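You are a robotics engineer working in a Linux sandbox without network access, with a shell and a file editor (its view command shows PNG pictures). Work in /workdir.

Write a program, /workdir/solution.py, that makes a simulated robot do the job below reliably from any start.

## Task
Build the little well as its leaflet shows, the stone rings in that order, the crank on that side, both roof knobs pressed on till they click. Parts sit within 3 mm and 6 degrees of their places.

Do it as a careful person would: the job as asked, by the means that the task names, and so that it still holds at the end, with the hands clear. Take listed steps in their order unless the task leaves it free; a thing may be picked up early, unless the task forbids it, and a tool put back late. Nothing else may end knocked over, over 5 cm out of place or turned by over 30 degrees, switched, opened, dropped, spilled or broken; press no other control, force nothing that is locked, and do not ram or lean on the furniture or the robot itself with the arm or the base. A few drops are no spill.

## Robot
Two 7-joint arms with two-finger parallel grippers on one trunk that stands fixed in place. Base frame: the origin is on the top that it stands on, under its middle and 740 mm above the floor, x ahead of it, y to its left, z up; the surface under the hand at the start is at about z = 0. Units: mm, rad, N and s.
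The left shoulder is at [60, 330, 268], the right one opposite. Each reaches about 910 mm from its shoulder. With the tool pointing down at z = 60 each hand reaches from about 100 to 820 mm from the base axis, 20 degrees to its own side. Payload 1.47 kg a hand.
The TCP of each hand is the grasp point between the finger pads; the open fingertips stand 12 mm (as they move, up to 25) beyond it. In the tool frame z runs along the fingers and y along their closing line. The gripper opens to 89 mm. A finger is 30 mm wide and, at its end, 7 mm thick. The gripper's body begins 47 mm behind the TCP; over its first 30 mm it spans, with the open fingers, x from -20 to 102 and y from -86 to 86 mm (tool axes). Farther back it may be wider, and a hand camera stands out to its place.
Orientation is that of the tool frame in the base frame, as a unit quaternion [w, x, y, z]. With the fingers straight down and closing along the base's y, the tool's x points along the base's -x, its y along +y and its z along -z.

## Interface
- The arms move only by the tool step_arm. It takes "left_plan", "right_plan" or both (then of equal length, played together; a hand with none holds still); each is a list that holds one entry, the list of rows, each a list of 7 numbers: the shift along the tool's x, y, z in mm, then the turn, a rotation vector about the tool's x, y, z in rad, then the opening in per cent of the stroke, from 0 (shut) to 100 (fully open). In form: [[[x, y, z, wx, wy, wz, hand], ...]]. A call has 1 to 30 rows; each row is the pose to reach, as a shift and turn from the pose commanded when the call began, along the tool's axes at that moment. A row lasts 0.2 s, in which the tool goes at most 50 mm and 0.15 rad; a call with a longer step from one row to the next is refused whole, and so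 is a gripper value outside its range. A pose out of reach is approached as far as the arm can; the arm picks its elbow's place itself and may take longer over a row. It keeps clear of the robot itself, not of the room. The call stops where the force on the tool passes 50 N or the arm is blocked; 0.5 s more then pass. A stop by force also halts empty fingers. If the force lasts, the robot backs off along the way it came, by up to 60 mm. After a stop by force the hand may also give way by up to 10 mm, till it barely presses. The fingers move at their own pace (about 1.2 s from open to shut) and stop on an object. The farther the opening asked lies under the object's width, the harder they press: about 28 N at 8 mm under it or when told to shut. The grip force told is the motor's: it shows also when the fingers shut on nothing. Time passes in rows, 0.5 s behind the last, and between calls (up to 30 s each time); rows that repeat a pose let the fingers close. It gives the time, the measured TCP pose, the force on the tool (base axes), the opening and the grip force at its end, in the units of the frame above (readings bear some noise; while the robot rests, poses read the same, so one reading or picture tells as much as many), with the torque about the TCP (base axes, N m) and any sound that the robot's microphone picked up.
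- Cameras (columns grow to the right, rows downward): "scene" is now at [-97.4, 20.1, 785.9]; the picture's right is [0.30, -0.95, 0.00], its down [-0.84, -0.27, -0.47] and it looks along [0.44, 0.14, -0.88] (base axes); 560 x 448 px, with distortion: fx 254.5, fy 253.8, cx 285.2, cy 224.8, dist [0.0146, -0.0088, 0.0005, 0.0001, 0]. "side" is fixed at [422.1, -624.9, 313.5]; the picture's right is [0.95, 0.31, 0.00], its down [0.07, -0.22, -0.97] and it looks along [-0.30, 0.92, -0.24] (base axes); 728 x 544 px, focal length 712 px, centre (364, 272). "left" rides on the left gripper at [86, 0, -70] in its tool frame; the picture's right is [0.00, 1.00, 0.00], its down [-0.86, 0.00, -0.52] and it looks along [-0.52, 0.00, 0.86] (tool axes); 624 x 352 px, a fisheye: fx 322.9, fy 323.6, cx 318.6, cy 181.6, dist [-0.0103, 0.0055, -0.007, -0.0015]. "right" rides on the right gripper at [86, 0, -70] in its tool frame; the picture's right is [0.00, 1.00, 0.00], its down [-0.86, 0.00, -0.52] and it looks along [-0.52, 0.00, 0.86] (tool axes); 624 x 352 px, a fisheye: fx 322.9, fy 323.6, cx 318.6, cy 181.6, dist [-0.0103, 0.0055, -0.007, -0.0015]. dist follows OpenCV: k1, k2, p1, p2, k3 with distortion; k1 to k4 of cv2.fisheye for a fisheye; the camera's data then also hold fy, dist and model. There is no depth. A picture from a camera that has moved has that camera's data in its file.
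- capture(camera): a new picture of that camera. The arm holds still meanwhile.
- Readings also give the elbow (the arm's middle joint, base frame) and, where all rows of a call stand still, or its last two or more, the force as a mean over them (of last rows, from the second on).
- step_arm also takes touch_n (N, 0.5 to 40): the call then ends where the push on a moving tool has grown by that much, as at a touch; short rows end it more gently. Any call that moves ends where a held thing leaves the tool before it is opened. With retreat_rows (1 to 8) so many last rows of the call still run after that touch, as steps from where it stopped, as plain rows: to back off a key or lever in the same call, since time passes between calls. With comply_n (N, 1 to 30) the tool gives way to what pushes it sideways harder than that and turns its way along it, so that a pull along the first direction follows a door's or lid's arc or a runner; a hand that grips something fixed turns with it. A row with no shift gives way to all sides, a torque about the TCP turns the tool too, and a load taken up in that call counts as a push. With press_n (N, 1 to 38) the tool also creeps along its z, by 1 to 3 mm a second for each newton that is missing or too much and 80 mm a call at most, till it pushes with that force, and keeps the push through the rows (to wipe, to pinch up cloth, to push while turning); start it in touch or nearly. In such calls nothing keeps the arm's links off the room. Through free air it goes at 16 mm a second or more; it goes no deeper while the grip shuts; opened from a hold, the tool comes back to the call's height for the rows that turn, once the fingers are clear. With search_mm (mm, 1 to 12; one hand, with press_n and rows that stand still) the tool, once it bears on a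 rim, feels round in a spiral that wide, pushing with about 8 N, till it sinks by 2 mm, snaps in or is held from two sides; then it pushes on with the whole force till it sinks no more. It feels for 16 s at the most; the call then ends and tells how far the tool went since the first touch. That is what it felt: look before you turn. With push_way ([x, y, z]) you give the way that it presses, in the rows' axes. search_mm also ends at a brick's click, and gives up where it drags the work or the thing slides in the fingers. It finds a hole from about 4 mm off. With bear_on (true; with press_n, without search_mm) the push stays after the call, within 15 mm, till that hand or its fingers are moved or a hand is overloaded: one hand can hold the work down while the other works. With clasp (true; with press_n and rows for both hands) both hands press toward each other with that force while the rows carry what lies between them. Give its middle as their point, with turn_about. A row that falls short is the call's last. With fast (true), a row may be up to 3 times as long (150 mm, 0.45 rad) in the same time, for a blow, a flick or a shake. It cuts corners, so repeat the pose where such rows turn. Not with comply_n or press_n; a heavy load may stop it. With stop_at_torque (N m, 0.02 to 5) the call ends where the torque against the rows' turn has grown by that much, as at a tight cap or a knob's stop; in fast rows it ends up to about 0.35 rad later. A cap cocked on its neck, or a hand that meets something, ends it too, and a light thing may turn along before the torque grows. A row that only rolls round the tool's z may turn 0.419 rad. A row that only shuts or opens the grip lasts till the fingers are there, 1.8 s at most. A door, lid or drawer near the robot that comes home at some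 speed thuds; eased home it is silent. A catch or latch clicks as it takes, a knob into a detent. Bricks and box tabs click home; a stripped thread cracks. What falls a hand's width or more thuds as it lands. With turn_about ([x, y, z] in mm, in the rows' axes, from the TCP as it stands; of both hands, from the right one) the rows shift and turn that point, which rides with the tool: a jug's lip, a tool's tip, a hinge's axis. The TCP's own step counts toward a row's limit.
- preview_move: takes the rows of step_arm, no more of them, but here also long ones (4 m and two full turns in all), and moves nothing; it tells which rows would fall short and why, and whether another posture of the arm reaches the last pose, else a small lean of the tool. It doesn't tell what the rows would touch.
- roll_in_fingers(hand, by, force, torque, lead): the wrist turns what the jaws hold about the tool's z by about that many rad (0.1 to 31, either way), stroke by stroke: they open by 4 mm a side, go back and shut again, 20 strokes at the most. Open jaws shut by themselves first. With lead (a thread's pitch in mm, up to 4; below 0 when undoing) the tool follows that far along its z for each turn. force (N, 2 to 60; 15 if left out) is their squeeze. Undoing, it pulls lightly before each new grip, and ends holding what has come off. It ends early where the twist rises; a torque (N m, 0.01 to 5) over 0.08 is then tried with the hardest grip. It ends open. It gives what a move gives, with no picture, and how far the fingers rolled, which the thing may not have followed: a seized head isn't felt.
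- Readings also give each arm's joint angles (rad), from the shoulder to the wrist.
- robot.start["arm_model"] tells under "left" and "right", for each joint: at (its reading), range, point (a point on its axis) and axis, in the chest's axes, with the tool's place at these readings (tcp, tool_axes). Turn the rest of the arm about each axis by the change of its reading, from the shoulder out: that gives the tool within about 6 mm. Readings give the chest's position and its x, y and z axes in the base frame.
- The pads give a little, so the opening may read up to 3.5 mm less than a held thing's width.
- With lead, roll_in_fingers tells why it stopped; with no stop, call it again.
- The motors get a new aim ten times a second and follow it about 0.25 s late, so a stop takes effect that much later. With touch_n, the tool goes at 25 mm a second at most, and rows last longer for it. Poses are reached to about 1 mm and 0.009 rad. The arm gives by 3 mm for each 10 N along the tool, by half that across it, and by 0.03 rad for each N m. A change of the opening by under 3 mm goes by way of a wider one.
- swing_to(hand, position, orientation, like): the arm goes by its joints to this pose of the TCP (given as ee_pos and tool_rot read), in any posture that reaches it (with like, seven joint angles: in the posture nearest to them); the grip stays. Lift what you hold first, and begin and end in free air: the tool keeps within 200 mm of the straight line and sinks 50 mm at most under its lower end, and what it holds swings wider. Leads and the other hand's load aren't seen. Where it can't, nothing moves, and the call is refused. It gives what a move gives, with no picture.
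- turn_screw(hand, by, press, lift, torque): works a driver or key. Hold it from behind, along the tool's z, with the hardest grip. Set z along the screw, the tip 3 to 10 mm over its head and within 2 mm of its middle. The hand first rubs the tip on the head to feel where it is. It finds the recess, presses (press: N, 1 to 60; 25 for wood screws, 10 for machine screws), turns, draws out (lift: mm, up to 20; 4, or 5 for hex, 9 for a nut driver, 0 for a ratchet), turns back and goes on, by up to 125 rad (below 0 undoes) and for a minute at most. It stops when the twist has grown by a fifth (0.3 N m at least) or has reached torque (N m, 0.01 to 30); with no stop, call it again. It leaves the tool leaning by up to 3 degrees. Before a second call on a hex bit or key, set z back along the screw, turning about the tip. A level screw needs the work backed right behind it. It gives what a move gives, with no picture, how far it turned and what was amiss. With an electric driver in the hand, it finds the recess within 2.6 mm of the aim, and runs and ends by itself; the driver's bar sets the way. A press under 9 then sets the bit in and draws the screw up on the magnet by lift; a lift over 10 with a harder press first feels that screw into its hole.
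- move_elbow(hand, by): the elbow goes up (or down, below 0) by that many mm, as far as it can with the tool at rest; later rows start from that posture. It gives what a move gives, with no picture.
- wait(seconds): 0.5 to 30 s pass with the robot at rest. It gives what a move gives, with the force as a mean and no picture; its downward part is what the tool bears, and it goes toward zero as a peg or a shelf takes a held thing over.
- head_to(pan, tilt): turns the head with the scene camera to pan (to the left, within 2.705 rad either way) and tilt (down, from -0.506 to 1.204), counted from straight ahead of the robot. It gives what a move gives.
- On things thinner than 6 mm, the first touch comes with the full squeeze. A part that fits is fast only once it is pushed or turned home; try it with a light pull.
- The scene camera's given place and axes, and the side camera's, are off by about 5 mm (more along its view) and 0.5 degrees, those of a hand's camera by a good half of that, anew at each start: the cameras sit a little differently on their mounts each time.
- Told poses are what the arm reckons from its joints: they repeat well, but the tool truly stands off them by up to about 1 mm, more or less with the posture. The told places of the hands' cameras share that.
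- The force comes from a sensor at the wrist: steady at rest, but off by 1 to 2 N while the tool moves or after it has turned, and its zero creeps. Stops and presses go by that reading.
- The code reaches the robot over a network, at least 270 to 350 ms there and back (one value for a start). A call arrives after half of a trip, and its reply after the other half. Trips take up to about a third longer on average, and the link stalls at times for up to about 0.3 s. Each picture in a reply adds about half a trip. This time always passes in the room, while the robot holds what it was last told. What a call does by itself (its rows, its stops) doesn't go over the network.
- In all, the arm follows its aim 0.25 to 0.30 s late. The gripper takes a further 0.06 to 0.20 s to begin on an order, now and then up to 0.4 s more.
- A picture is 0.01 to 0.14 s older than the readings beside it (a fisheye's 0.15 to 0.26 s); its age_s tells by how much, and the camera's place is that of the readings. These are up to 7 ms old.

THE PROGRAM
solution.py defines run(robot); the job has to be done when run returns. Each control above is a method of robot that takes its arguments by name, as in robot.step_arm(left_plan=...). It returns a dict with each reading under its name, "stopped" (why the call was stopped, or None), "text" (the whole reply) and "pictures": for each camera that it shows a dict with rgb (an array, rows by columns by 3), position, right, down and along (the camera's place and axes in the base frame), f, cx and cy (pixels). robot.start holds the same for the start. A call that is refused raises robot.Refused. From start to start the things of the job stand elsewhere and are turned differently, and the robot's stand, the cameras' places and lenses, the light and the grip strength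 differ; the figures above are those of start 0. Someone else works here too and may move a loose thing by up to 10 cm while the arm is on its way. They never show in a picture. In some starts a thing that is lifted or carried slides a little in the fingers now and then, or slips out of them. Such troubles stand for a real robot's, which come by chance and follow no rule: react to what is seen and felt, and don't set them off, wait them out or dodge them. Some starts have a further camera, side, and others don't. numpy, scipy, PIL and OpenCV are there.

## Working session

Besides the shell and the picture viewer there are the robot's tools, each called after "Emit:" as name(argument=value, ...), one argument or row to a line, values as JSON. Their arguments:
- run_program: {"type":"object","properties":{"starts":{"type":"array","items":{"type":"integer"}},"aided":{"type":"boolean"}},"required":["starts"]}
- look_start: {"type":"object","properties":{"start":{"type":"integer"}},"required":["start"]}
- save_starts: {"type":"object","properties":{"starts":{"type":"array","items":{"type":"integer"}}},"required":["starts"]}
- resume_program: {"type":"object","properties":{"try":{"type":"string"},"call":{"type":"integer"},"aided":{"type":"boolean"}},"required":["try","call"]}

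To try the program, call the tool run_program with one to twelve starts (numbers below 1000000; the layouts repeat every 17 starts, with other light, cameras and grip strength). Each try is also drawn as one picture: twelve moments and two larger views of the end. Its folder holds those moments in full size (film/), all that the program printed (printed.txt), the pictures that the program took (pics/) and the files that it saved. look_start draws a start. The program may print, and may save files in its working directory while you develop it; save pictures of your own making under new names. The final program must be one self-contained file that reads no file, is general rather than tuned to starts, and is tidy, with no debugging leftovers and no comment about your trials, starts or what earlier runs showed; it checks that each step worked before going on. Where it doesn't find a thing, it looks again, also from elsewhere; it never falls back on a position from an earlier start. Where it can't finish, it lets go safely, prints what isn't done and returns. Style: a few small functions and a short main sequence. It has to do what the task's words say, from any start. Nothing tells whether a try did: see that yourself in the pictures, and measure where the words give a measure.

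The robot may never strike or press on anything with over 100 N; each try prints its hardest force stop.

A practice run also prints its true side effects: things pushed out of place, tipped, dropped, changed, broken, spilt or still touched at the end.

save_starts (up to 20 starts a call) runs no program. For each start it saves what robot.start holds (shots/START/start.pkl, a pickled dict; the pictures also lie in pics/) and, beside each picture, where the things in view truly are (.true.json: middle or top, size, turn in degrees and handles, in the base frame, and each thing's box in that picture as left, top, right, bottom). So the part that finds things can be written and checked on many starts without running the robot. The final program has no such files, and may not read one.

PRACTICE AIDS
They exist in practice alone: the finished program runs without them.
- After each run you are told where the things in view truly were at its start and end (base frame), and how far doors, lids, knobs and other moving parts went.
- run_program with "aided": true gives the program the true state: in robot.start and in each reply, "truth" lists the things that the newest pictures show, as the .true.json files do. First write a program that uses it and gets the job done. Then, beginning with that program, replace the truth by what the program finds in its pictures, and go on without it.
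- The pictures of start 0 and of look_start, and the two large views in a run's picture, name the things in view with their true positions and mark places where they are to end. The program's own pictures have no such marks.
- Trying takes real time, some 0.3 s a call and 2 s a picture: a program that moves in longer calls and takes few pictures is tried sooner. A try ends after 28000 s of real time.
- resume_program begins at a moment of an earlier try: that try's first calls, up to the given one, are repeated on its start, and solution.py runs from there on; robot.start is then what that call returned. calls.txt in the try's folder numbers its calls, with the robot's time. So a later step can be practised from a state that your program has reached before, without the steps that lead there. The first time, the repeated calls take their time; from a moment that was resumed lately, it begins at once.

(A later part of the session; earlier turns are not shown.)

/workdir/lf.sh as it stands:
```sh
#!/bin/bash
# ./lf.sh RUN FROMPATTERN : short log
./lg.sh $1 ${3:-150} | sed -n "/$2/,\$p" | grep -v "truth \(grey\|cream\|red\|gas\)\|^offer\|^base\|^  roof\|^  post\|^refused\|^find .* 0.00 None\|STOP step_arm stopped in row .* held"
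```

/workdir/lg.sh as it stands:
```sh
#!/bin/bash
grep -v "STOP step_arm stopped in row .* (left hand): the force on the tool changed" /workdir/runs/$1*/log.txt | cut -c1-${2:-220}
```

Emit:
run_program(
  starts=[189,206,186,203,183,197,185,192,194,196,184,188],
  aided=true,
)

```text
start 189: the program ran to its end; ended at 862 s after 317 calls; force stops 0; side effects: none; picture: runs/039_start189/film.png
truly, at the start (base frame, mm): grey stone ring middle [376.0, 60.0, 6.0], turned -15.0 degrees; cream stone ring middle [170.0, 302.0, 6.0], turned -48.0 degrees; grey stone ring middle [413.0, -27.0, 6.0], turned 144.0 degrees; red stone ring middle [174.0, 96.0, 6.0], turned -31.0 degrees; well post middle [268.0, 327.0, 84.0], turned -171.0 degrees; well post middle [328.0, 336.0, 84.0], turned -171.0 degrees; windlass middle [442.0, 204.0, 6.0], turned -96.0 degrees; tie beam middle [451.0, 362.0, 5.0], turned -177.0 degrees; well roof middle [419.0, 452.0, 18.0], turned 14.0 degrees; toy pail middle [491.0, 49.0, 17.0], turned 3.0 degrees; roof knob middle [482.0, -22.0, 9.0], turned 129.0 degrees; roof knob middle [372.0, 194.0, 9.0], turned 6.0 degrees; burner cap middle [456.0, -185.0, 7.0], turned 90.0 degrees; well leaflet middle [630.0, 200.0, 133.0], turned -90.0 degrees; burner crown middle [456.0, -275.0, 11.0], turned -20.0 degrees; post block middle [299.0, 325.0, 12.0], turned 99.0 degrees
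truly, at the end (base frame, mm): grey stone ring middle [294.0, 200.0, 20.0], turned 0.0 degrees; cream stone ring middle [294.0, 200.0, 32.0], turned -63.0 degrees; grey stone ring middle [294.0, 200.0, 44.0], turned 159.0 degrees; red stone ring middle [294.0, 201.0, 56.0], turned -1.0 degrees; well post middle [261.0, 330.0, 83.0], turned -176.0 degrees; well post middle [300.0, 148.0, 93.0], turned -90.0 degrees; windlass middle [442.0, 204.0, 6.0], turned -96.0 degrees; tie beam middle [451.0, 362.0, 5.0], turned -177.0 degrees; well roof middle [419.0, 452.0, 18.0], turned 14.0 degrees; toy pail middle [254.0, 245.0, 31.0], turned 90.0 degrees; roof knob middle [482.0, -22.0, 9.0], turned 129.0 degrees; roof knob middle [372.0, 194.0, 9.0], turned 6.0 degrees; gas ring middle [346.0, -440.0, 42.0], turned -90.0 degrees; post block middle [300.0, 321.0, 12.0], turned 94.0 degrees; well base middle [286.0, 200.0, 30.0], turned -90.0 degrees; pan support middle [301.0, -225.0, 25.0], turned 92.0 degrees
Not done: didn't find the post. A post isn't fitted. A roof isn't fitted. A beam isn't fitted. A windlass isn't fitted. A knob isn't fitted. A knob isn't fitted.

start 206: the program ran to its end; ended at 826 s after 425 calls; force stops 0; side effects: none; picture: runs/039_start206/film.png
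truly, at the start (base frame, mm): grey stone ring middle [375.0, 60.0, 6.0], turned -15.0 degrees; cream stone ring middle [170.0, 302.0, 6.0], turned -48.0 degrees; grey stone ring middle [413.0, -27.0, 6.0], turned 144.0 degrees; red stone ring middle [174.0, 96.0, 6.0], turned -31.0 degrees; well post middle [268.0, 327.0, 84.0], turned -171.0 degrees; well post middle [328.0, 336.0, 84.0], turned -171.0 degrees; windlass middle [442.0, 204.0, 6.0], turned -96.0 degrees; tie beam middle [451.0, 362.0, 5.0], turned -177.0 degrees; well roof middle [419.0, 452.0, 18.0], turned 14.0 degrees; toy pail middle [491.0, 50.0, 17.0], turned 3.0 degrees; roof knob middle [482.0, -21.0, 9.0], turned 129.0 degrees; roof knob middle [372.0, 194.0, 9.0], turned 6.0 degrees; post block middle [299.0, 325.0, 12.0], turned 99.0 degrees; burner cap middle [456.0, -185.0, 7.0], turned 90.0 degrees; well leaflet middle [630.0, 200.0, 133.0], turned -90.0 degrees; well base middle [286.0, 200.0, 30.0], turned -90.0 degrees
truly, at the end (base frame, mm): grey stone ring middle [294.0, 200.0, 20.0], turned 15.0 degrees; cream stone ring middle [294.0, 201.0, 32.0], turned -62.0 degrees; grey stone ring middle [295.0, 200.0, 44.0], turned 158.0 degrees; red stone ring middle [293.0, 200.0, 56.0], turned -1.0 degrees; well post middle [299.0, 148.0, 92.0], turned -90.0 degrees; well post middle [299.0, 252.0, 92.0], turned -90.0 degrees; windlass middle [299.0, 188.0, 94.0], turned -90.0 degrees; tie beam middle [305.0, 200.0, 131.0], turned 90.0 degrees; well roof middle [305.0, 200.0, 146.0], turned -90.0 degrees; toy pail middle [255.0, 244.0, 31.0], turned 90.0 degrees; roof knob middle [306.0, 148.0, 173.0], turned -126.0 degrees; roof knob middle [306.0, 252.0, 173.0], turned 36.0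 degrees; gas ring middle [346.0, -440.0, 42.0], turned -90.0 degrees; post block middle [299.0, 325.0, 12.0], turned 99.0 degrees; well base middle [286.0, 200.0, 30.0], turned -90.0 degrees; pan support middle [301.0, -225.0, 25.0], turned 92.0 degrees

start 186: the program ran to its end; ended at 819 s after 440 calls; force stops 0; side effects: none; picture: runs/039_start186/film.png
truly, at the start (base frame, mm): grey stone ring middle [115.0, -79.0, 6.0], turned 16.0 degrees; cream stone ring middle [223.0, -10.0, 6.0], turned 158.0 degrees; grey stone ring middle [434.0, -11.0, 6.0], turned 148.0 degrees; red stone ring middle [115.0, 154.0, 6.0], turned 77.0 degrees; well post middle [245.0, 320.0, 84.0], turned 148.0 degrees; well post middle [295.0, 288.0, 84.0], turned 148.0 degrees; windlass middle [372.0, 189.0, 6.0], turned -86.0 degrees; tie beam middle [453.0, 159.0, 5.0], turned 88.0 degrees; well roof middle [396.0, 353.0, 18.0], turned -87.0 degrees; toy pail middle [482.0, -118.0, 17.0], turned 69.0 degrees; roof knob middle [319.0, -13.0, 9.0], turned -67.0 degrees; roof knob middle [323.0, 178.0, 9.0], turned 128.0 degrees; well leaflet middle [586.0, 155.0, 133.0], turned -91.0 degrees; post block middle [267.0, 298.0, 12.0], turned 58.0 degrees; burner cap middle [406.0, -235.0, 7.0], turned 90.0 degrees; well base middle [236.0, 150.0, 30.0], turned -90.0 degrees
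truly, at the end (base frame, mm): grey stone ring middle [245.0, 150.0, 44.0], turned 76.0 degrees; cream stone ring middle [244.0, 149.0, 32.0], turned -157.0 degrees; grey stone ring middle [244.0, 150.0, 20.0], turned 164.0 degrees; red stone ring middle [244.0, 150.0, 56.0], turned 2.0 degrees; well post middle [249.0, 202.0, 92.0], turned -90.0 degrees; well post middle [250.0, 98.0, 92.0], turned -90.0 degrees; windlass middle [250.0, 139.0, 94.0], turned -90.0 degrees; tie beam middle [257.0, 150.0, 131.0], turned 90.0 degrees; well roof middle [257.0, 151.0, 146.0], turned -90.0 degrees; toy pail middle [204.0, 195.0, 31.0], turned -90.0 degrees; roof knob middle [256.0, 98.0, 173.0], turned -22.0 degrees; roof knob middle [256.0, 202.0, 173.0], turned 54.0 degrees; gas ring middle [296.0, -490.0, 42.0], turned -90.0 degrees; post block middle [267.0, 299.0, 12.0], turned 58.0 degrees; burner crown middle [406.0, -325.0, 11.0], turned -20.0 degrees; pan support middle [251.0, -275.0, 25.0], turned 92.0 degrees

start 203: the program ran to its end; ended at 853 s after 445 calls; force stops 0; side effects: none; picture: runs/039_start203/film.png
truly, at the start (base frame, mm): grey stone ring middle [115.0, -79.0, 6.0], turned 16.0 degrees; cream stone ring middle [223.0, -10.0, 6.0], turned 158.0 degrees; grey stone ring middle [434.0, -11.0, 6.0], turned 148.0 degrees; red stone ring middle [115.0, 154.0, 6.0], turned 77.0 degrees; well post middle [245.0, 320.0, 84.0], turned 148.0 degrees; well post middle [295.0, 288.0, 84.0], turned 148.0 degrees; windlass middle [372.0, 189.0, 6.0], turned -86.0 degrees; tie beam middle [453.0, 158.0, 5.0], turned 88.0 degrees; well roof middle [396.0, 353.0, 18.0], turned -87.0 degrees; toy pail middle [482.0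, -118.0, 17.0], turned 69.0 degrees; roof knob middle [319.0, -13.0, 9.0], turned -67.0 degrees; roof knob middle [323.0, 178.0, 9.0], turned 128.0 degrees; burner cap middle [406.0, -235.0, 7.0], turned 90.0 degrees; burner crown middle [406.0, -325.0, 11.0], turned -20.0 degrees; well leaflet middle [586.0, 155.0, 133.0], turned -91.0 degrees; post block middle [267.0, 298.0, 12.0], turned 58.0 degrees
truly, at the end (base frame, mm): grey stone ring middle [245.0, 149.0, 44.0], turned -44.0 degrees; cream stone ring middle [244.0, 151.0, 32.0], turned -156.0 degrees; grey stone ring middle [245.0, 150.0, 20.0], turned 164.0 degrees; red stone ring middle [244.0, 150.0, 56.0], turned 47.0 degrees; well post middle [250.0, 202.0, 92.0], turned -90.0 degrees; well post middle [250.0, 98.0, 92.0], turned -90.0 degrees; windlass middle [250.0, 138.0, 94.0], turned -90.0 degrees; tie beam middle [257.0, 149.0, 131.0], turned 90.0 degrees; well roof middle [257.0, 149.0, 146.0], turned -90.0 degrees; toy pail middle [205.0, 194.0, 31.0], turned -91.0 degrees; roof knob middle [256.0, 98.0, 173.0], turned -37.0 degrees; roof knob middle [256.0, 202.0, 173.0], turned 53.0 degrees; gas ring middle [296.0, -490.0, 42.0], turned -90.0 degrees; post block middle [267.0, 298.0, 12.0], turned 58.0 degrees; burner crown middle [406.0, -325.0, 11.0], turned -20.0 degrees; pan support middle [251.0, -275.0, 25.0], turned 92.0 degrees

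start 183: the program ran to its end; ended at 1353 s after 527 calls; force stops 0; side effects: none; picture: runs/039_start183/film.png
truly, at the start (base frame, mm): grey stone ring middle [268.0, -70.0, 6.0], turned -19.0 degrees; cream stone ring middle [98.0, 155.0, 6.0], turned -177.0 degrees; grey stone ring middle [164.0, 367.0, 6.0], turned 66.0 degrees; red stone ring middle [339.0, 42.0, 6.0], turned 70.0 degrees; well post middle [237.0, 334.0, 84.0], turned 178.0 degrees; well post middle [297.0, 332.0, 84.0], turned 178.0 degrees; windlass middle [445.0, 132.0, 6.0], turned -89.0 degrees; tie beam middle [498.0, 326.0, 5.0], turned -81.0 degrees; well roof middle [352.0, 444.0, 18.0], turned 120.0 degrees; toy pail middle [385.0, 133.0, 17.0], turned -86.0 degrees; roof knob middle [379.0, 287.0, 9.0], turned 117.0 degrees; roof knob middle [480.0, -81.0, 9.0], turned -99.0 degrees; burner cap middle [456.0, -185.0, 7.0], turned 90.0 degrees; well leaflet middle [636.0, 161.0, 133.0], turned -90.0 degrees; well base middle [286.0, 200.0, 30.0], turned -90.0 degrees; post block middle [267.0, 327.0, 12.0], turned 88.0 degrees
truly, at the end (base frame, mm): grey stone ring middle [294.0, 200.0, 20.0], turned 27.0 degrees; cream stone ring middle [294.0, 200.0, 32.0], turned -161.0 degrees; grey stone ring middle [294.0, 200.0, 44.0], turned 81.0 degrees; red stone ring middle [294.0, 200.0, 56.0], turned 85.0 degrees; well post middle [286.0, -5.0, 13.0], turned -120.0 degrees; well post middle [297.0, 332.0, 84.0], turned 178.0 degrees; windlass middle [445.0, 132.0, 6.0], turned -89.0 degrees; tie beam middle [498.0, 326.0, 5.0], turned -81.0 degrees; well roof middle [352.0, 444.0, 18.0], turned 120.0 degrees; toy pail middle [254.0, 244.0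, 31.0], turned 90.0 degrees; roof knob middle [379.0, 287.0, 9.0], turned 117.0 degrees; roof knob middle [480.0, -81.0, 9.0], turned -99.0 degrees; gas ring middle [346.0, -440.0, 42.0], turned -90.0 degrees; post block middle [267.0, 327.0, 12.0], turned 88.0 degrees; well base middle [286.0, 200.0, 30.0], turned -90.0 degrees; pan support middle [301.0, -225.0, 25.0], turned 92.0 degrees
Trying anew: the post didn't go in
Not done: didn't find the post. A post isn't fitted. A post isn't fitted. A roof isn't fitted. A beam isn't fitted. A windlass isn't fitted. A knob isn't fitted. A knob isn't fitted.

start 197: the program ran to its end; ended at 919 s after 503 calls; force stops 0; side effects: none; picture: runs/039_start197/film.png
truly, at the start (base frame, mm): grey stone ring middle [465.0, 11.0, 6.0], turned -56.0 degrees; cream stone ring middle [120.0, 94.0, 6.0], turned -15.0 degrees; grey stone ring middle [276.0, 40.0, 6.0], turned -65.0 degrees; red stone ring middle [329.0, -62.0, 6.0], turned -82.0 degrees; well post middle [196.0, 372.0, 84.0], turned -177.0 degrees; well post middle [256.0, 375.0, 84.0], turned -177.0 degrees; windlass middle [449.0, 208.0, 6.0], turned -89.0 degrees; tie beam middle [502.0, 178.0, 5.0], turned -86.0 degrees; well roof middle [358.0, 382.0, 18.0], turned 86.0 degrees; toy pail middle [411.0, 104.0, 17.0], turned -141.0 degrees; roof knob middle [196.0, -12.0, 9.0], turned 93.0 degrees; roof knob middle [385.0, 284.0, 9.0], turned -148.0 degrees; well base middle [286.0, 200.0, 30.0], turned -90.0 degrees; burner cap middle [456.0, -185.0, 7.0], turned 90.0 degrees; pan support middle [301.0, -225.0, 25.0], turned 92.0 degrees; well leaflet middle [630.0, 200.0, 133.0], turned -90.0 degrees
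truly, at the end (base frame, mm): grey stone ring middle [294.0, 200.0, 20.0], turned -42.0 degrees; cream stone ring middle [295.0, 200.0, 32.0], turned 30.0 degrees; grey stone ring middle [294.0, 200.0, 44.0], turned -36.0 degrees; red stone ring middle [295.0, 199.0, 56.0], turned -54.0 degrees; well post middle [300.0, 252.0, 92.0], turned -90.0 degrees; well post middle [300.0, 148.0, 92.0], turned -90.0 degrees; windlass middle [300.0, 189.0, 94.0], turned -90.0 degrees; tie beam middle [307.0, 199.0, 131.0], turned -90.0 degrees; well roof middle [306.0, 200.0, 146.0], turned 90.0 degrees; toy pail middle [254.0, 244.0, 31.0], turned -90.0 degrees; roof knob middle [306.0, 252.0, 173.0], turned 47.0 degrees; roof knob middle [306.0, 148.0, 173.0], turned 152.0 degrees; gas ring middle [346.0, -440.0, 42.0], turned -90.0 degrees; well base middle [286.0, 200.0, 30.0], turned -90.0 degrees; post block middle [226.0, 368.0, 12.0], turned 93.0 degrees; pan support middle [301.0, -225.0, 25.0], turned 92.0 degrees
Trying anew: the red ring isn't between the fingers

start 185: the program ran to its end; ended at 945 s after 465 calls; force stops 0; side effects: none; picture: runs/039_start185/film.png
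truly, at the start (base frame, mm): grey stone ring middle [270.0, -13.0, 6.0], turned -81.0 degrees; cream stone ring middle [343.0, 54.0, 6.0], turned -93.0 degrees; grey stone ring middle [127.0, 45.0, 6.0], turned -46.0 degrees; red stone ring middle [139.0, 147.0, 6.0], turned -90.0 degrees; well post middle [274.0, 363.0, 84.0], turned -172.0 degrees; well post middle [333.0, 372.0, 84.0], turned -172.0 degrees; windlass middle [411.0, 226.0, 6.0], turned -118.0 degrees; tie beam middle [491.0, 205.0, 5.0], turned 90.0 degrees; well roof middle [511.0, 467.0, 18.0], turned 20.0 degrees; toy pail middle [282.0, 79.0, 17.0], turned -19.0 degrees; roof knob middle [163.0, 320.0, 9.0], turned 5.0 degrees; roof knob middle [138.0, -18.0, 9.0], turned -150.0 degrees; burner cap middle [456.0, -185.0, 7.0], turned 90.0 degrees; well leaflet middle [622.0, 172.0, 133.0], turned -91.0 degrees; post block middle [304.0, 361.0, 12.0], turned 98.0 degrees; burner crown middle [456.0, -275.0, 11.0], turned -20.0 degrees
truly, at the end (base frame, mm): grey stone ring middle [295.0, 200.0, 20.0], turned -47.0 degrees; cream stone ring middle [294.0, 200.0, 32.0], turned -68.0 degrees; grey stone ring middle [293.0, 200.0, 44.0], turned 9.0 degrees; red stone ring middle [294.0, 201.0, 56.0], turned -75.0 degrees; well post middle [300.0, 252.0, 92.0], turned -90.0 degrees; well post middle [300.0, 148.0, 92.0], turned -90.0 degrees; windlass middle [300.0, 188.0, 94.0], turned -90.0 degrees; tie beam middle [307.0, 199.0, 131.0], turned 90.0 degrees; well roof middle [305.0, 199.0, 146.0], turned 90.0 degrees; toy pail middle [254.0, 245.0, 31.0], turned -90.0 degrees; roof knob middle [306.0, 148.0, 173.0], turned 81.0 degrees; roof knob middle [306.0, 252.0, 173.0], turned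 174.0 degrees; gas ring middle [346.0, -440.0, 42.0], turned -90.0 degrees; post block middle [304.0, 361.0, 12.0], turned 98.0 degrees; well base middle [286.0, 200.0, 30.0], turned -90.0 degrees; pan support middle [301.0, -225.0, 25.0], turned 92.0 degrees
Trying anew: the grey ring slipped out of the fingers

start 192: the program ran to its end; ended at 1132 s after 586 calls; force stops 0; side effects: none; picture: runs/039_start192/film.png
truly, at the start (base frame, mm): grey stone ring middle [491.0, -50.0, 6.0], turned 48.0 degrees; cream stone ring middle [161.0, 348.0, 6.0], turned 8.0 degrees; grey stone ring middle [423.0, 337.0, 6.0], turned 42.0 degrees; red stone ring middle [187.0, 40.0, 6.0], turned -28.0 degrees; well post middle [271.0, 352.0, 84.0], turned -171.0 degrees; well post middle [331.0, 361.0, 84.0], turned -171.0 degrees; windlass middle [437.0, 114.0, 6.0], turned -90.0 degrees; tie beam middle [380.0, 218.0, 5.0], turned 87.0 degrees; well roof middle [371.0, 461.0, 18.0], turned -29.0 degrees; toy pail middle [290.0, 56.0, 17.0], turned -83.0 degrees; roof knob middle [330.0, 63.0, 9.0], turned 178.0 degrees; roof knob middle [344.0, 10.0, 9.0], turned 54.0 degrees; well leaflet middle [592.0, 288.0, 133.0], turned -86.0 degrees; well base middle [286.0, 200.0, 30.0], turned -90.0 degrees; post block middle [302.0, 350.0, 12.0], turned 99.0 degrees; burner cap middle [456.0, -185.0, 7.0], turned 90.0 degrees
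truly, at the end (base frame, mm): grey stone ring middle [294.0, 200.0, 20.0], turned 67.0 degrees; cream stone ring middle [294.0, 200.0, 32.0], turned 24.0 degrees; grey stone ring middle [294.0, 200.0, 44.0], turned 12.0 degrees; red stone ring middle [294.0, 199.0, 56.0], turned 1.0 degrees; well post middle [300.0, 148.0, 92.0], turned -90.0 degrees; well post middle [300.0, 252.0, 92.0], turned -90.0 degrees; windlass middle [300.0, 188.0, 94.0], turned -90.0 degrees; tie beam middle [307.0, 200.0, 131.0], turned 90.0 degrees; well roof middle [306.0, 199.0, 146.0], turned -90.0 degrees; toy pail middle [254.0, 244.0, 31.0], turned 91.0 degrees; roof knob middle [306.0, 148.0, 173.0], turned -136.0 degrees; roof knob middle [306.0, 252.0, 173.0], turned 160.0 degrees; gas ring middle [346.0, -440.0, 42.0], turned -90.0 degrees; post block middle [302.0, 350.0, 12.0], turned 98.0 degrees; well base middle [286.0, 200.0, 30.0], turned -90.0 degrees; pan support middle [301.0, -225.0, 25.0], turned 92.0 degrees
Trying anew: the post didn't go in
Trying anew: the roof slipped out of the fingers

start 194: the program ran to its end; ended at 1073 s after 522 calls; force stops 0; side effects: none; picture: runs/039_start194/film.png
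truly, at the start (base frame, mm): grey stone ring middle [290.0, -53.0, 6.0], turned 5.0 degrees; cream stone ring middle [97.0, 123.0, 6.0], turned -33.0 degrees; grey stone ring middle [338.0, 138.0, 6.0], turned -91.0 degrees; red stone ring middle [120.0, -113.0, 6.0], turned 173.0 degrees; well post middle [177.0, 277.0, 84.0], turned -179.0 degrees; well post middle [237.0, 278.0, 84.0], turned -179.0 degrees; windlass middle [397.0, 144.0, 6.0], turned -90.0 degrees; tie beam middle [447.0, 160.0, 5.0], turned 88.0 degrees; well roof middle [267.0, 383.0, 18.0], turned 20.0 degrees; toy pail middle [436.0, -53.0, 17.0], turned 63.0 degrees; roof knob middle [338.0, 31.0, 9.0], turned -166.0 degrees; roof knob middle [378.0, -16.0, 9.0], turned 145.0 degrees; well leaflet middle [580.0, 150.0, 133.0], turned -90.0 degrees; burner cap middle [406.0, -235.0, 7.0], turned 90.0 degrees; well base middle [236.0, 150.0, 30.0], turned -90.0 degrees; burner crown middle [406.0, -325.0, 11.0], turned -20.0 degrees
truly, at the end (base frame, mm): grey stone ring middle [244.0, 150.0, 20.0], turned 35.0 degrees; cream stone ring middle [244.0, 150.0, 32.0], turned 74.0 degrees; grey stone ring middle [244.0, 150.0, 44.0], turned -165.0 degrees; red stone ring middle [245.0, 149.0, 56.0], turned -127.0 degrees; well post middle [249.0, 202.0, 92.0], turned -90.0 degrees; well post middle [249.0, 98.0, 92.0], turned -90.0 degrees; windlass middle [250.0, 138.0, 94.0], turned -90.0 degrees; tie beam middle [255.0, 149.0, 131.0], turned 91.0 degrees; well roof middle [255.0, 150.0, 146.0], turned -90.0 degrees; toy pail middle [204.0, 195.0, 31.0], turned 90.0 degrees; roof knob middle [256.0, 98.0, 173.0], turned -166.0 degrees; roof knob middle [256.0, 202.0, 173.0], turned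 86.0 degrees; gas ring middle [296.0, -490.0, 42.0], turned -90.0 degrees; burner crown middle [406.0, -325.0, 11.0], turned -20.0 degrees; pan support middle [251.0, -275.0, 25.0], turned 92.0 degrees; post block middle [207.0, 270.0, 12.0], turned 91.0 degrees
Trying anew: the cream ring isn't between the fingers
Trying anew: the grey ring slipped out of the fingers
Trying anew: the roof slipped out of the fingers

start 196: the program ran to its end; ended at 804 s after 421 calls; force stops 0; side effects: none; picture: runs/039_start196/film.png
truly, at the start (base frame, mm): grey stone ring middle [386.0, -2.0, 6.0], turned 102.0 degrees; cream stone ring middle [121.0, 8.0, 6.0], turned -17.0 degrees; grey stone ring middle [298.0, 19.0, 6.0], turned -71.0 degrees; red stone ring middle [216.0, -83.0, 6.0], turned 117.0 degrees; well post middle [200.0, 313.0, 84.0], turned -178.0 degrees; well post middle [260.0, 315.0, 84.0], turned -178.0 degrees; windlass middle [396.0, 144.0, 6.0], turned -90.0 degrees; tie beam middle [325.0, 239.0, 5.0], turned 89.0 degrees; well roof middle [375.0, 387.0, 18.0], turned -164.0 degrees; toy pail middle [413.0, 267.0, 17.0], turned 82.0 degrees; roof knob middle [138.0, 66.0, 9.0], turned 52.0 degrees; roof knob middle [154.0, -142.0, 9.0], turned -77.0 degrees; well leaflet middle [575.0, 156.0, 133.0], turned -91.0 degrees; post block middle [231.0, 308.0, 12.0], turned 92.0 degrees; well base middle [236.0, 150.0, 30.0], turned -90.0 degrees; burner cap middle [406.0, -235.0, 7.0], turned 90.0 degrees
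truly, at the end (base frame, mm): grey stone ring middle [245.0, 150.0, 20.0], turned 11.0 degrees; cream stone ring middle [245.0, 150.0, 32.0], turned -106.0 degrees; grey stone ring middle [244.0, 150.0, 44.0], turned -42.0 degrees; red stone ring middle [244.0, 150.0, 56.0], turned 168.0 degrees; well post middle [249.0, 202.0, 92.0], turned -90.0 degrees; well post middle [250.0, 98.0, 92.0], turned -90.0 degrees; windlass middle [250.0, 138.0, 94.0], turned -90.0 degrees; tie beam middle [257.0, 150.0, 131.0], turned 90.0 degrees; well roof middle [257.0, 149.0, 146.0], turned 90.0 degrees; toy pail middle [205.0, 194.0, 31.0], turned 90.0 degrees; roof knob middle [256.0, 98.0, 173.0], turned 157.0 degrees; roof knob middle [256.0, 202.0, 173.0], turned -3.0 degrees; gas ring middle [296.0, -490.0, 42.0], turned -90.0 degrees; burner crown middle [406.0, -325.0, 11.0], turned -20.0 degrees; post block middle [230.0, 308.0, 12.0], turned 92.0 degrees; pan support middle [251.0, -275.0, 25.0], turned 92.0 degrees
Trying anew: the red ring slipped out of the fingers

start 184: the program ran to its end; ended at 802 s after 431 calls; force stops 0; side effects: none; picture: runs/039_start184/film.png
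truly, at the start (base frame, mm): grey stone ring middle [465.0, 32.0, 6.0], turned -82.0 degrees; cream stone ring middle [137.0, 255.0, 6.0], turned -91.0 degrees; grey stone ring middle [130.0, 29.0, 6.0], turned -55.0 degrees; red stone ring middle [244.0, 93.0, 6.0], turned -176.0 degrees; well post middle [207.0, 385.0, 84.0], turned -149.0 degrees; well post middle [259.0, 416.0, 84.0], turned -149.0 degrees; windlass middle [466.0, 278.0, 6.0], turned -85.0 degrees; tie beam middle [480.0, 494.0, 5.0], turned 73.0 degrees; well roof middle [378.0, 485.0, 18.0], turned -100.0 degrees; toy pail middle [406.0, 90.0, 17.0], turned 100.0 degrees; roof knob middle [278.0, -7.0, 9.0], turned 48.0 degrees; roof knob middle [410.0, 194.0, 9.0], turned 89.0 degrees; well leaflet middle [631.0, 231.0, 133.0], turned -91.0 degrees; burner cap middle [456.0, -135.0, 7.0], turned 90.0 degrees; post block middle [236.0, 395.0, 12.0], turned 121.0 degrees; pan support middle [301.0, -175.0, 25.0], turned 92.0 degrees
truly, at the end (base frame, mm): grey stone ring middle [294.0, 251.0, 20.0], turned -23.0 degrees; cream stone ring middle [294.0, 250.0, 32.0], turned -62.0 degrees; grey stone ring middle [295.0, 250.0, 44.0], turned 4.0 degrees; red stone ring middle [295.0, 250.0, 56.0], turned -147.0 degrees; well post middle [300.0, 302.0, 92.0], turned -90.0 degrees; well post middle [300.0, 198.0, 92.0], turned -90.0 degrees; windlass middle [300.0, 239.0, 94.0], turned -90.0 degrees; tie beam middle [308.0, 250.0, 131.0], turned 90.0 degrees; well roof middle [307.0, 250.0, 146.0], turned -90.0 degrees; toy pail middle [254.0, 295.0, 31.0], turned 90.0 degrees; roof knob middle [306.0, 302.0, 173.0], turned 93.0 degrees; roof knob middle [306.0, 198.0, 173.0], turned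 45.0 degrees; gas ring middle [346.0, -390.0, 42.0], turned -90.0 degrees; well base middle [286.0, 250.0, 30.0], turned -90.0 degrees; post block middle [236.0, 395.0, 12.0], turned 120.0 degrees; pan support middle [301.0, -175.0, 25.0], turned 92.0 degrees

start 188: the program ran to its end; ended at 773 s after 403 calls; force stops 0; side effects: none; picture: runs/039_start188/film.png
truly, at the start (base frame, mm): grey stone ring middle [269.0, 329.0, 6.0], turned 140.0 degrees; cream stone ring middle [81.0, 432.0, 6.0], turned -8.0 degrees; grey stone ring middle [398.0, 460.0, 6.0], turned -7.0 degrees; red stone ring middle [126.0, 646.0, 6.0], turned -107.0 degrees; well post middle [271.0, 723.0, 84.0], turned 176.0 degrees; well post middle [331.0, 719.0, 84.0], turned 176.0 degrees; windlass middle [429.0, 578.0, 6.0], turned -62.0 degrees; tie beam middle [257.0, 842.0, 5.0], turned 13.0 degrees; well roof middle [419.0, 812.0, 18.0], turned 8.0 degrees; toy pail middle [384.0, 322.0, 17.0], turned -105.0 degrees; roof knob middle [431.0, 704.0, 9.0], turned 125.0 degrees; roof knob middle [500.0, 475.0, 9.0], turned 139.0 degrees; burner crown middle [456.0, 125.0, 11.0], turned -20.0 degrees; gas ring leaflet middle [630.0, -40.0, 133.0], turned -90.0 degrees; burner cap middle [456.0, 215.0, 7.0], turned 90.0 degrees; gas ring middle [346.0, -40.0, 42.0], turned -90.0 degrees
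truly, at the end (base frame, mm): grey stone ring middle [295.0, 601.0, 44.0], turned -174.0 degrees; cream stone ring middle [294.0, 600.0, 32.0], turned -68.0 degrees; grey stone ring middle [295.0, 599.0, 20.0], turned -21.0 degrees; red stone ring middle [294.0, 600.0, 56.0], turned -136.0 degrees; well post middle [299.0, 548.0, 92.0], turned -90.0 degrees; well post middle [299.0, 652.0, 92.0], turned -90.0 degrees; windlass middle [299.0, 589.0, 94.0], turned -90.0 degrees; tie beam middle [305.0, 601.0, 131.0], turned -90.0 degrees; well roof middle [305.0, 600.0, 146.0], turned 90.0 degrees; toy pail middle [254.0, 645.0, 31.0], turned 90.0 degrees; roof knob middle [305.0, 652.0, 173.0], turned -131.0 degrees; roof knob middle [306.0, 548.0, 173.0], turned 169.0 degrees; tall peg middle [370.0, -443.0, 62.0], turned 90.0 degrees; tall peg middle [282.0, -443.0, 62.0], turned 90.0 degrees; short peg middle [326.0, -443.0, 41.0], turned 90.0 degrees; short peg middle [414.0, -443.0, 41.0], turned 90.0 degrees
```

```bash
cd /workdir; for s in 206 186 203 197 185 192 194 196 184 188; do echo "$s $(sed -n '/^lean/,$p' runs/039_start$s/log.txt | grep '^lean\|^TRUTH\|TEXT\|^pressed\|TROUBLE\|^EAVE' | sed -e "s/('knob'[^)]*)//g; s/('beam'[^)]*)//g; s/[][,(')]//g; s/TRUTH//; s/TEXT heard://; s/\.0 / /g; s/clicks/c/" | tr -s ' ' | cut -c1-45 | tr '\n' '|')"; done
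```

```text
206 lean 3 1.07| natural c 2 roof 307 200 146 -90 0 | leaned c 2 roof 307 200 146 -90 0 |lean 3 0.70| straightened c 2 roof 307 200 146 -90 0 |EAVE True 0.5 -0.42 4.39| eave c 2 roof 305 200 146 -90 0 | pressed c 2 roof 305 200 146 -90 0 |lean 3 0.69| end c 2 roof 305 200 146 -90 0 |
186 lean 3 0.49| natural c 2 roof 256 150 146 -90 0 | leaned c 2 roof 257 151 146 -90 0 |lean 3 1.36| straightened c 2 roof 257 151 146 -90 0 |EAVE True -0.55 -0.48 4.03| eave c 2 roof 257 151 146 -90 0 | pressed c 2 roof 257 151 146 -90 0 |lean 3 1.36| end c 2 roof 257 151 146 -90 0 |
203 lean 3 0.94| natural c 2 roof 257 149 146 -90 0 | leaned c 2 roof 256 149 146 -90 0 |lean 3 1.44| straightened c 2 roof 256 149 146 -90 0 |EAVE True -0.38 -0.29 4.49| eave c 2 roof 257 149 146 -90 0 | pressed c 2 roof 257 149 146 -90 0 |lean 3 1.35| end c 2 roof 257 149 146 -90 0 |
197 lean 3 0.81| natural c 2 roof 306 199 146 90 0 | leaned c 2 roof 299 199 146 90 3 |lean 3 7.94|lean 3 0.93| straightened c 2 roof 306 200 146 90 0 |EAVE True 1.04 0.34 5.46| eave c 2 roof 301 200 146 90 2 | pressed c 2 roof 301 200 146 90 2 |lean 3 6.17|lean 3 0.49| end c 2 roof 306 200 146 90 0 |
185 lean 3 0.59| natural c 2 roof 306 199 146 90 0 | leaned c 2 roof 299 199 146 90 3 |lean 3 7.85|lean 3 0.80| straightened c 2 roof 306 200 146 90 0 |EAVE True 1.19 0.1 5.51| eave c 2 roof 301 200 146 90 2 | pressed c 2 roof 301 200 146 90 2 |lean 3 5.56|lean 3 1.85| end c 2 roof 305 199 146 90 0 |
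192 lean 3 0.80| natural c 2 roof 307 199 146 -90 0 | leaned c 2 roof 300 199 146 -90 3 |lean 3 7.39|lean 3 0.52| straightened c 2 roof 306 199 146 -90 0 |EAVE True 1.55 -0.44 4.02| eave c 2 roof 301 199 146 -90 2 | pressed c 2 roof 301 199 146 -90 2 |lean 3 5.67|lean 3 0.46| end c 2 roof 306 199 146 -90 0 |
194 lean 3 1.56| natural c 2 roof 256 151 146 -90 0 | leaned c 2 roof 256 150 146 -90 0 |lean 3 1.14| straightened c 2 roof 256 150 146 -90 0 |EAVE True 1.01 0.16 4.63| eave c 2 roof 255 150 146 -90 0 | pressed c 2 roof 255 150 146 -90 0 |lean 3 1.19| end c 2 roof 255 150 146 -90 0 |
196 lean 3 0.32| natural c 2 roof 256 150 146 90 0 | leaned c 2 roof 257 150 146 90 0 |lean 3 0.78| straightened c 2 roof 257 150 146 90 0 |EAVE True 0.94 -0.68 6.15| eave c 2 roof 257 149 146 90 0 | pressed c 2 roof 257 149 146 90 0 |lean 3 1.21| end c 2 roof 257 149 146 90 0 |
184 lean 3 1.04| natural c 2 roof 307 250 146 -90 0 | leaned c 2 roof 299 250 146 -90 3 |lean 3 7.58|lean 3 0.82| straightened c 2 roof 306 250 146 -91 0 |EAVE True 0.95 -0.25 4.27| eave c 2 roof 307 250 146 -90 0 | pressed c 2 roof 307 250 146 -90 0 |lean 3 1.24| end c 2 roof 307 250 146 -90 0 |
188 lean 3 0.63| natural c 2 roof 306 600 146 91 0 | leaned c 2 roof 306 600 146 90 0 |lean 3 0.78| straightened c 2 roof 306 600 146 90 0 |EAVE True 0.99 -0.45 4.21| eave c 2 roof 305 600 146 90 0 | pressed c 2 roof 305 600 146 90 0 |lean 3 1.16| end c 2 roof 305 600 146 90 0 |
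```

```bash
cd /workdir; ./lg.sh 039_start189 170 | grep -n "post\|STEP [56]\|TROUBLE\|^look\|^hunch\|^above\|^exam" | grep -v "truth-mine" | sed -n '1,60p'
```

```text
19:look grey ring 0.60 [ 0.19 -0.22  0.  ] other 0.60 [373.21  58.18   0.     0.     0.     0.  ]
31:look cream ring 0.48 [0.88 0.27 0.  ] other 0.48 [169.23 301.16   0.     0.     0.     0.  ]
43:look grey ring 0.56 [ 0.49 -0.77  0.  ] other 0.56 [410.87 -28.58   0.     0.     0.     0.  ]
55:look red ring 0.50 [1.08 0.28 0.  ] other 0.50 [173.34  95.07   0.     0.     0.     0.  ]
67:look pail 0.53 [-1.33 -0.18  4.07] other 0.43 [487.73  48.41   0.     0.     0.    93.34]
76:== STEP 5 post clock 318.20 cpu 86.75 call 146
77:offer post 4.97 post 0.28
78:offer post 2.73 post 0.16
79:hold post cost 2.63 ready True lean 0.00 [ -0.     0.   116.92]
80:look post 0.33 [0.07 0.03 0.26] other 0.33 [297.3  324.41   0.     0.     0.     8.61]
89:== STEP 6 post clock 365.70 cpu 92.11 call 172
90:offer post 4.83 post 0.01
91:hold post cost 4.79 ready True lean 0.00 [ -0.     0.   116.92]
92:look post 0.27 [-0.03  0.36 -0.3 ] other 0.31 [ 297.1   324.73    0.     -0.     -0.   -171.37]
93:offer post 2.04 post 0.02
94:hold post cost 1.97 ready True lean 0.00 [ -0.     0.   116.92]
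95:look post 0.25 [ 0.09  0.76 -0.11] other 0.26 [297.1  324.01   0.     0.     0.     8.35]
96:look post 0.07 [ 0.62 -0.88 -3.62] other 0.10 [236.22 365.99   0.     0.     0.    96.36]
97:hunch post 0 0.29 [ 270.99  309.63   36.41 -100.29  -27.12   28.93]
98:above 0.37 [270.12 325.33  32.93 -49.5  108.31 -97.63]
99:examined 4 views [(np.float64(0.06), 96), (np.float64(0.06), 79), (np.float64(0.05), 97), (np.float64(0.05), 37), (np.float64(0.04), 38)]
100:find post [True] 0 0.06 [344.05 255.48  16.08 -73.75 -34.29  36.71]
101:hunch post 1 0.33 [275.31 322.64  33.47 -75.57 -79.97  65.57]
102:above 0.17 [322.6  326.59   4.7   -0.65  -0.6  -10.43]
103:examined 3 views [(np.float64(0.05), 6), (np.float64(0.04), 95), (np.float64(0.04), 11), (np.float64(0.03), 93), (np.float64(0.03), 12)]
104:find post [True] 1 0.05 [325.01 326.8    2.67  -6.14   1.54   4.56]
105:find post [True] 2 0.07 [330.76 287.29   0.     0.     0.   176.5 ]
106:hunch post 3 0.13 [332.93 182.1   13.1   -0.81  -0.59 101.59]
107:above 0.13 [294.67 299.55   0.     0.     0.    -9.91]
108:find post [True] 3 0.13 [294.67 299.55   0.     0.     0.    -9.91]
109:find post [False] 4 0.00 None
110:find post [False] 5 0.00 None
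111:find post [False] 6 0.00 None
112:find post [False] 7 0.00 None
113:find post [False] 0 0.00 None
114:find post [False] 1 0.00 None
115:find post [False] 2 0.00 None
116:find post [False] 3 0.00 None
117:find post [True] 4 0.04 [548.76 154.33  51.32 -73.9  -25.12 -40.6 ]
118:hunch post 5 0.14 [250.29 307.11  34.01 -41.     2.15  -6.11]
119:above 0.11 [233.78 241.83  24.82 -37.52 -31.4  -96.47]
120:find post [True] 5 0.11 [233.78 241.83  24.82 -37.52 -31.4  -96.47]
121:find post [True] 6 0.12 [239.43 289.62   0.     0.     0.   152.38]
122:find post [True] 7 0.07 [ 432.85  133.02    0.     -0.     -0.   -163.27]
123:hunch post 0 0.13 [250.46 268.98  14.07  -3.08   0.5  163.32]
124:above 0.27 [ 218.1   479.57    6.38   -9.55  108.2  -122.76]
125:examined 3 views [(np.float64(0.05), 81), (np.float64(0.05), 72), (np.float64(0.04), 90), (np.float64(0.01), 0), (np.float64(0.0), 0)]
126:find post [True] 0 0.05 [ 217.25  481.3     8.46   -9.22  107.65 -122.37]
127:hunch post 1 0.37 [276.67 321.03  34.8  -78.44 -77.76  65.12]
128:above 0.06 [328.23 330.63   4.79  -0.06  -4.15 -19.52]
129:find post [True] 1 0.06 [328.23 330.63   4.79  -0.06  -4.15 -19.52]
130:hunch post 2 0.19 [ 272.12  341.9    26.13  -13.84 -108.54  133.03]
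131:above 0.20 [295.62 309.16   6.22   2.29   5.26 -79.23]
132:examined 4 views [(np.float64(0.07), 46), (np.float64(0.07), 36), (np.float64(0.07), 1), (np.float64(0.04), 103), (np.float64(0.04), 76)]
133:find post [True] 2 0.07 [292.13 337.53  12.7   25.68 -35.32 115.29]
134:hunch post 3 0.14 [337.81 185.14  12.13  -1.27  -0.17 102.27]
135:above 0.28 [ 308.36  262.41   33.04    1.7     1.19 -156.43]
136:examined 4 views [(np.float64(0.07), 3), (np.float64(0.04), 9), (np.float64(0.04), 4), (np.float64(0.03), 119), (np.float64(0.03), 53)]
137:find post [True] 3 0.07 [ 306.51  269.55   31.5     2.36    4.15 -159.4 ]
138:find post [True] 4 0.08 [337.97 315.32  31.1   -3.59 -93.9  132.51]
```

```bash
cd /workdir; ./lf.sh 039_start183 "STEP 5" 170 | head -90
```

```text
== STEP 5 post clock 351.00 cpu 91.14 call 165
hold post cost 2.71 ready True lean 0.00 [  0.     0.   116.92]
look post 0.57 [-0.8  -0.09 -0.05] other 0.59 [247.11 -42.26   0.     0.     0.   118.69]
between 0.78 of 0.68 0.83 [-0.14 -1.54  0.48] hold [ -0.     0.   -29.95]
shut 12.00 spin 0.00
    truth-mine in tool [ 0.33 -0.92 -0.43] yaw -0.23 tilt 0
hold firm 0.58 [ 0.15  0.92 -0.83] slid 0.58 [-0.42  1.2   0.39] 
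insert [0. 0.] short 18.57 of 18 foot [-0.24  0.05]
    truth-mine in tool [ 1.13 -1.8   0.6 ] yaw -0.12 tilt 1
    truth-mine in tool [ 0.75 -1.69  0.28] yaw -0.12 tilt 1
hold firm 0.58 [ 0.59  0.08 -0.69] slid 0.58 [-0.14  7.57 -0.3 ] 
insert [0. 0.] short 18.55 of 18 foot [0.29 0.3 ]
    truth-mine in tool [ 0.37 -1.03  0.52] yaw -0.15 tilt 2
    truth-mine in tool [ 0.56 -1.43  1.22] yaw -0.15 tilt 2
hold firm 0.56 [ 0.15  0.16 -0.49] slid 0.55 [-1.67  2.63  2.91] 
insert [0.9 0. ] short 18.65 of 18 foot [ 0.26 -0.23]
    truth-mine in tool [ 1.27 -1.94  0.67] yaw 0.27 tilt 2
    truth-mine in tool [ 0.8  -1.66  0.18] yaw 0.27 tilt 2
hold firm 0.58 [0.06 0.2  0.03] slid 0.56 [-0.78  4.12  2.01] 
insert [-0.9  0. ] short 18.56 of 18 foot [-0.01 -0.15]
    truth-mine in tool [ 0.94 -1.69  0.58] yaw -0.22 tilt 2
    truth-mine in tool [ 0.93 -1.77  0.98] yaw -0.22 tilt 2
hold firm 0.59 [ 0.65 -0.47 -0.34] slid 0.56 [-0.68  9.96  1.33] 
insert [0.  0.9] short 18.37 of 18 foot [ 0.29 -0.17]
    truth-mine in tool [ 0.04 -1.87  0.34] yaw 0.33 tilt 2
    truth-mine in tool [ 0.64 -1.66  0.46] yaw 0.22 tilt 2
hold firm 0.55 [-0.32  0.08 -0.08] slid 0.55 [-0.86  9.18  0.68] 
insert [ 0.  -0.9] short 18.96 of 18 foot [-0.6   0.98]
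    truth-mine in tool [ 0.65 -0.99  0.97] yaw -0.27 tilt 2
    truth-mine in tool [ 0.78 -0.88 -1.19] yaw -0.27 tilt 2
hold firm 0.57 [-0.33  0.48 -0.03] slid 0.53 [-1.43  3.21  2.62] 
insert [1.8 0. ] short 17.71 of 18 foot [ 0.67 -0.94]
    truth-mine in tool [ 0.9  -2.17 -0.29] yaw 0.23 tilt 2
    truth-mine in tool [ 1.18 -1.88  0.13] yaw 0.23 tilt 2
hold firm 0.58 [-0.16 -0.41  0.05] slid 0.59 [-1.54  4.1   2.37] 
insert [-1.8  0. ] short 17.60 of 18 foot [-0.53  0.89]
    truth-mine in tool [ 1.63 -1.13 -0.36] yaw -0.41 tilt 2
    truth-mine in tool [ 1.15 -1.41 -0.88] yaw -0.40 tilt 2
hold firm 0.59 [-0.05 -0.23  0.02] slid 0.59 [-0.18  0.12  0.11] 
insert [0.9 0.9] short 18.00 of 18 foot [ 0.58 -0.94]
    truth-mine in tool [ 1.97 -0.98  0.05] yaw 0.17 tilt 2
    truth-mine in tool [ 1.28 -1.08 -0.08] yaw 0.17 tilt 2
hold firm 0.59 [-0.07  0.08  0.15] slid 0.56 [ 0.5   9.73 -0.17] 
insert [-0.9 -0.9] short 17.81 of 18 foot [-0.39  0.38]
    truth-mine in tool [ 1.64 -1.59 -0.15] yaw 0.01 tilt 2
    truth-mine in tool [ 1.55 -1.48  0.14] yaw 0.13 tilt 2
hold firm 0.55 [0.3  0.11 0.01] slid 0.52 [ 0.16 10.83  0.08] 
insert [ 0.9 -0.9] short 17.72 of 18 foot [0.22 0.18]
    truth-mine in tool [ 1.25 -1.65 -0.26] yaw -0.01 tilt 2
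    truth-mine in tool [ 1.07 -1.26  0.25] yaw 0.11 tilt 2
hold firm 0.57 [ 0.02  0.18 -0.05] slid 0.53 [-0.36 -4.1   3.41] 
insert [-0.9  0.9] short 17.52 of 18 foot [-0.46  0.01]
    truth-mine in tool [ 1.2  -1.44 -0.44] yaw 0.07 tilt 2
    truth-mine in tool [ 1.41 -1.32 -0.14] yaw 0.07 tilt 2
hold firm 0.58 [ 0.2  -0.12  0.05] slid 0.58 [ 0.34 -0.13  0.02] 
TROUBLE the post didn't go in 483.80 [303.5 146.9 191.2]
    truth-mine in tool [ 1.18 -1.21 -0.15] yaw 0.03 tilt 2
hold firm 0.59 [-0.22 -0.01 -0.25] slid 0.59 [-0.5   0.25 -0.38] 
set down post [345.93 -41.2    0.  ] tilt 0.00 13.12
hold post cost 0.76 ready True lean 0.00 [  0.     0.   116.92]
look post 0.20 [-1.04  3.86  3.12] other 0.30 [356.64 -46.38   6.   -80.49 -47.81  47.81]
hunch post 0 0.30 [356.64 -46.38   6.   -80.49 -47.81  47.81]
above 0.26 [320.78 -25.84   6.   -81.03 -46.48  46.48]
examined 4 views [(np.float64(0.12), 90), (np.float64(0.1), 90), (np.float64(0.1), 90), (np.float64(0.07), 0), (np.float64(0.07), 0)]
find post [True] 0 0.12 [226.88  20.25   6.   -55.47  87.39 -87.39]
hunch post 1 0.16 [309.36 -21.11   0.     0.     0.   160.59]
above 0.26 [347.54 -42.56   6.   -81.59 -45.03  45.03]
examined 4 views [(np.float64(0.17), 90), (np.float64(0.17), 90), (np.float64(0.17), 90), (np.float64(0.03), 0), (np.float64(0.03), 0)]
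find post [True] 1 0.17 [259.51  11.64   6.   -51.48  91.67 -91.67]
hunch post 2 0.27 [347.42 -42.53   6.   -82.44 -42.76  42.76]
above 0.27 [349.25 -43.44   6.   -81.49 -45.3   45.3 ]
examined 4 views [(np.float64(0.16), 90), (np.float64(0.16), 90), (np.float64(0.15), 90), (np.float64(0.02), 0), (np.float64(0.02), 0)]
find post [True] 2 0.16 [354.43 -46.42   6.   -81.41 -45.5   45.5 ]
hunch post 3 0.23 [306.06 292.8    0.     0.     0.    22.19]
above 0.26 [309.44 319.91   3.37  17.27   6.09 134.55]
examined 4 views [(np.float64(0.07), 16), (np.float64(0.05), 37), (np.float64(0.04), 53), (np.float64(0.04), 33), (np.float64(0.03), 115)]
find post [True] 3 0.07 [307.79 328.34   2.99  22.01   3.49 143.17]
hunch post 4 0.22 [334.28 -38.18   6.   -82.61 -42.28  42.28]
above 0.27 [326.04 -29.13   6.   -81.71 -44.72  44.72]
examined 4 views [(np.float64(0.12), 90), (np.float64(0.1), 90), (np.float64(0.1), 90), (np.float64(0.04), 0), (np.float64(0.04), 0)]
find post [True] 4 0.12 [225.25  28.68   6.   -53.4   89.66 -89.66]
hunch post 5 0.30 [251.11  -6.34   6.   -58.16  84.3  -84.3 ]
above 0.19 [301.   -15.13   6.   -81.93 -44.14  44.14]
examined 4 views [(np.float64(0.1), 90), (np.float64(0.06), 90), (np.float64(0.06), 90), (np.float64(0.03), 0), (np.float64(0.03), 0)]
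find post [True] 5 0.10 [200.13  41.1    6.   -53.51  89.54 -89.54]
find post [True] 6 0.12 [274.36 291.99   0.     0.     0.   -87.74]
hunch post 7 0.22 [326.09 -38.54   6.   -76.1  -57.4   57.4 ]
above 0.18 [298.14 150.8   23.97   5.28 -55.07 147.16]
examined 4 views [(np.float64(0.04), 64), (np.float64(0.04), 45), (np.float64(0.02), 49), (np.float64(0.01), 107), (np.float64(0.0), 37)]
find post [True] 7 0.04 [299.81 161.82  28.05   1.33 -62.18 145.71]
```

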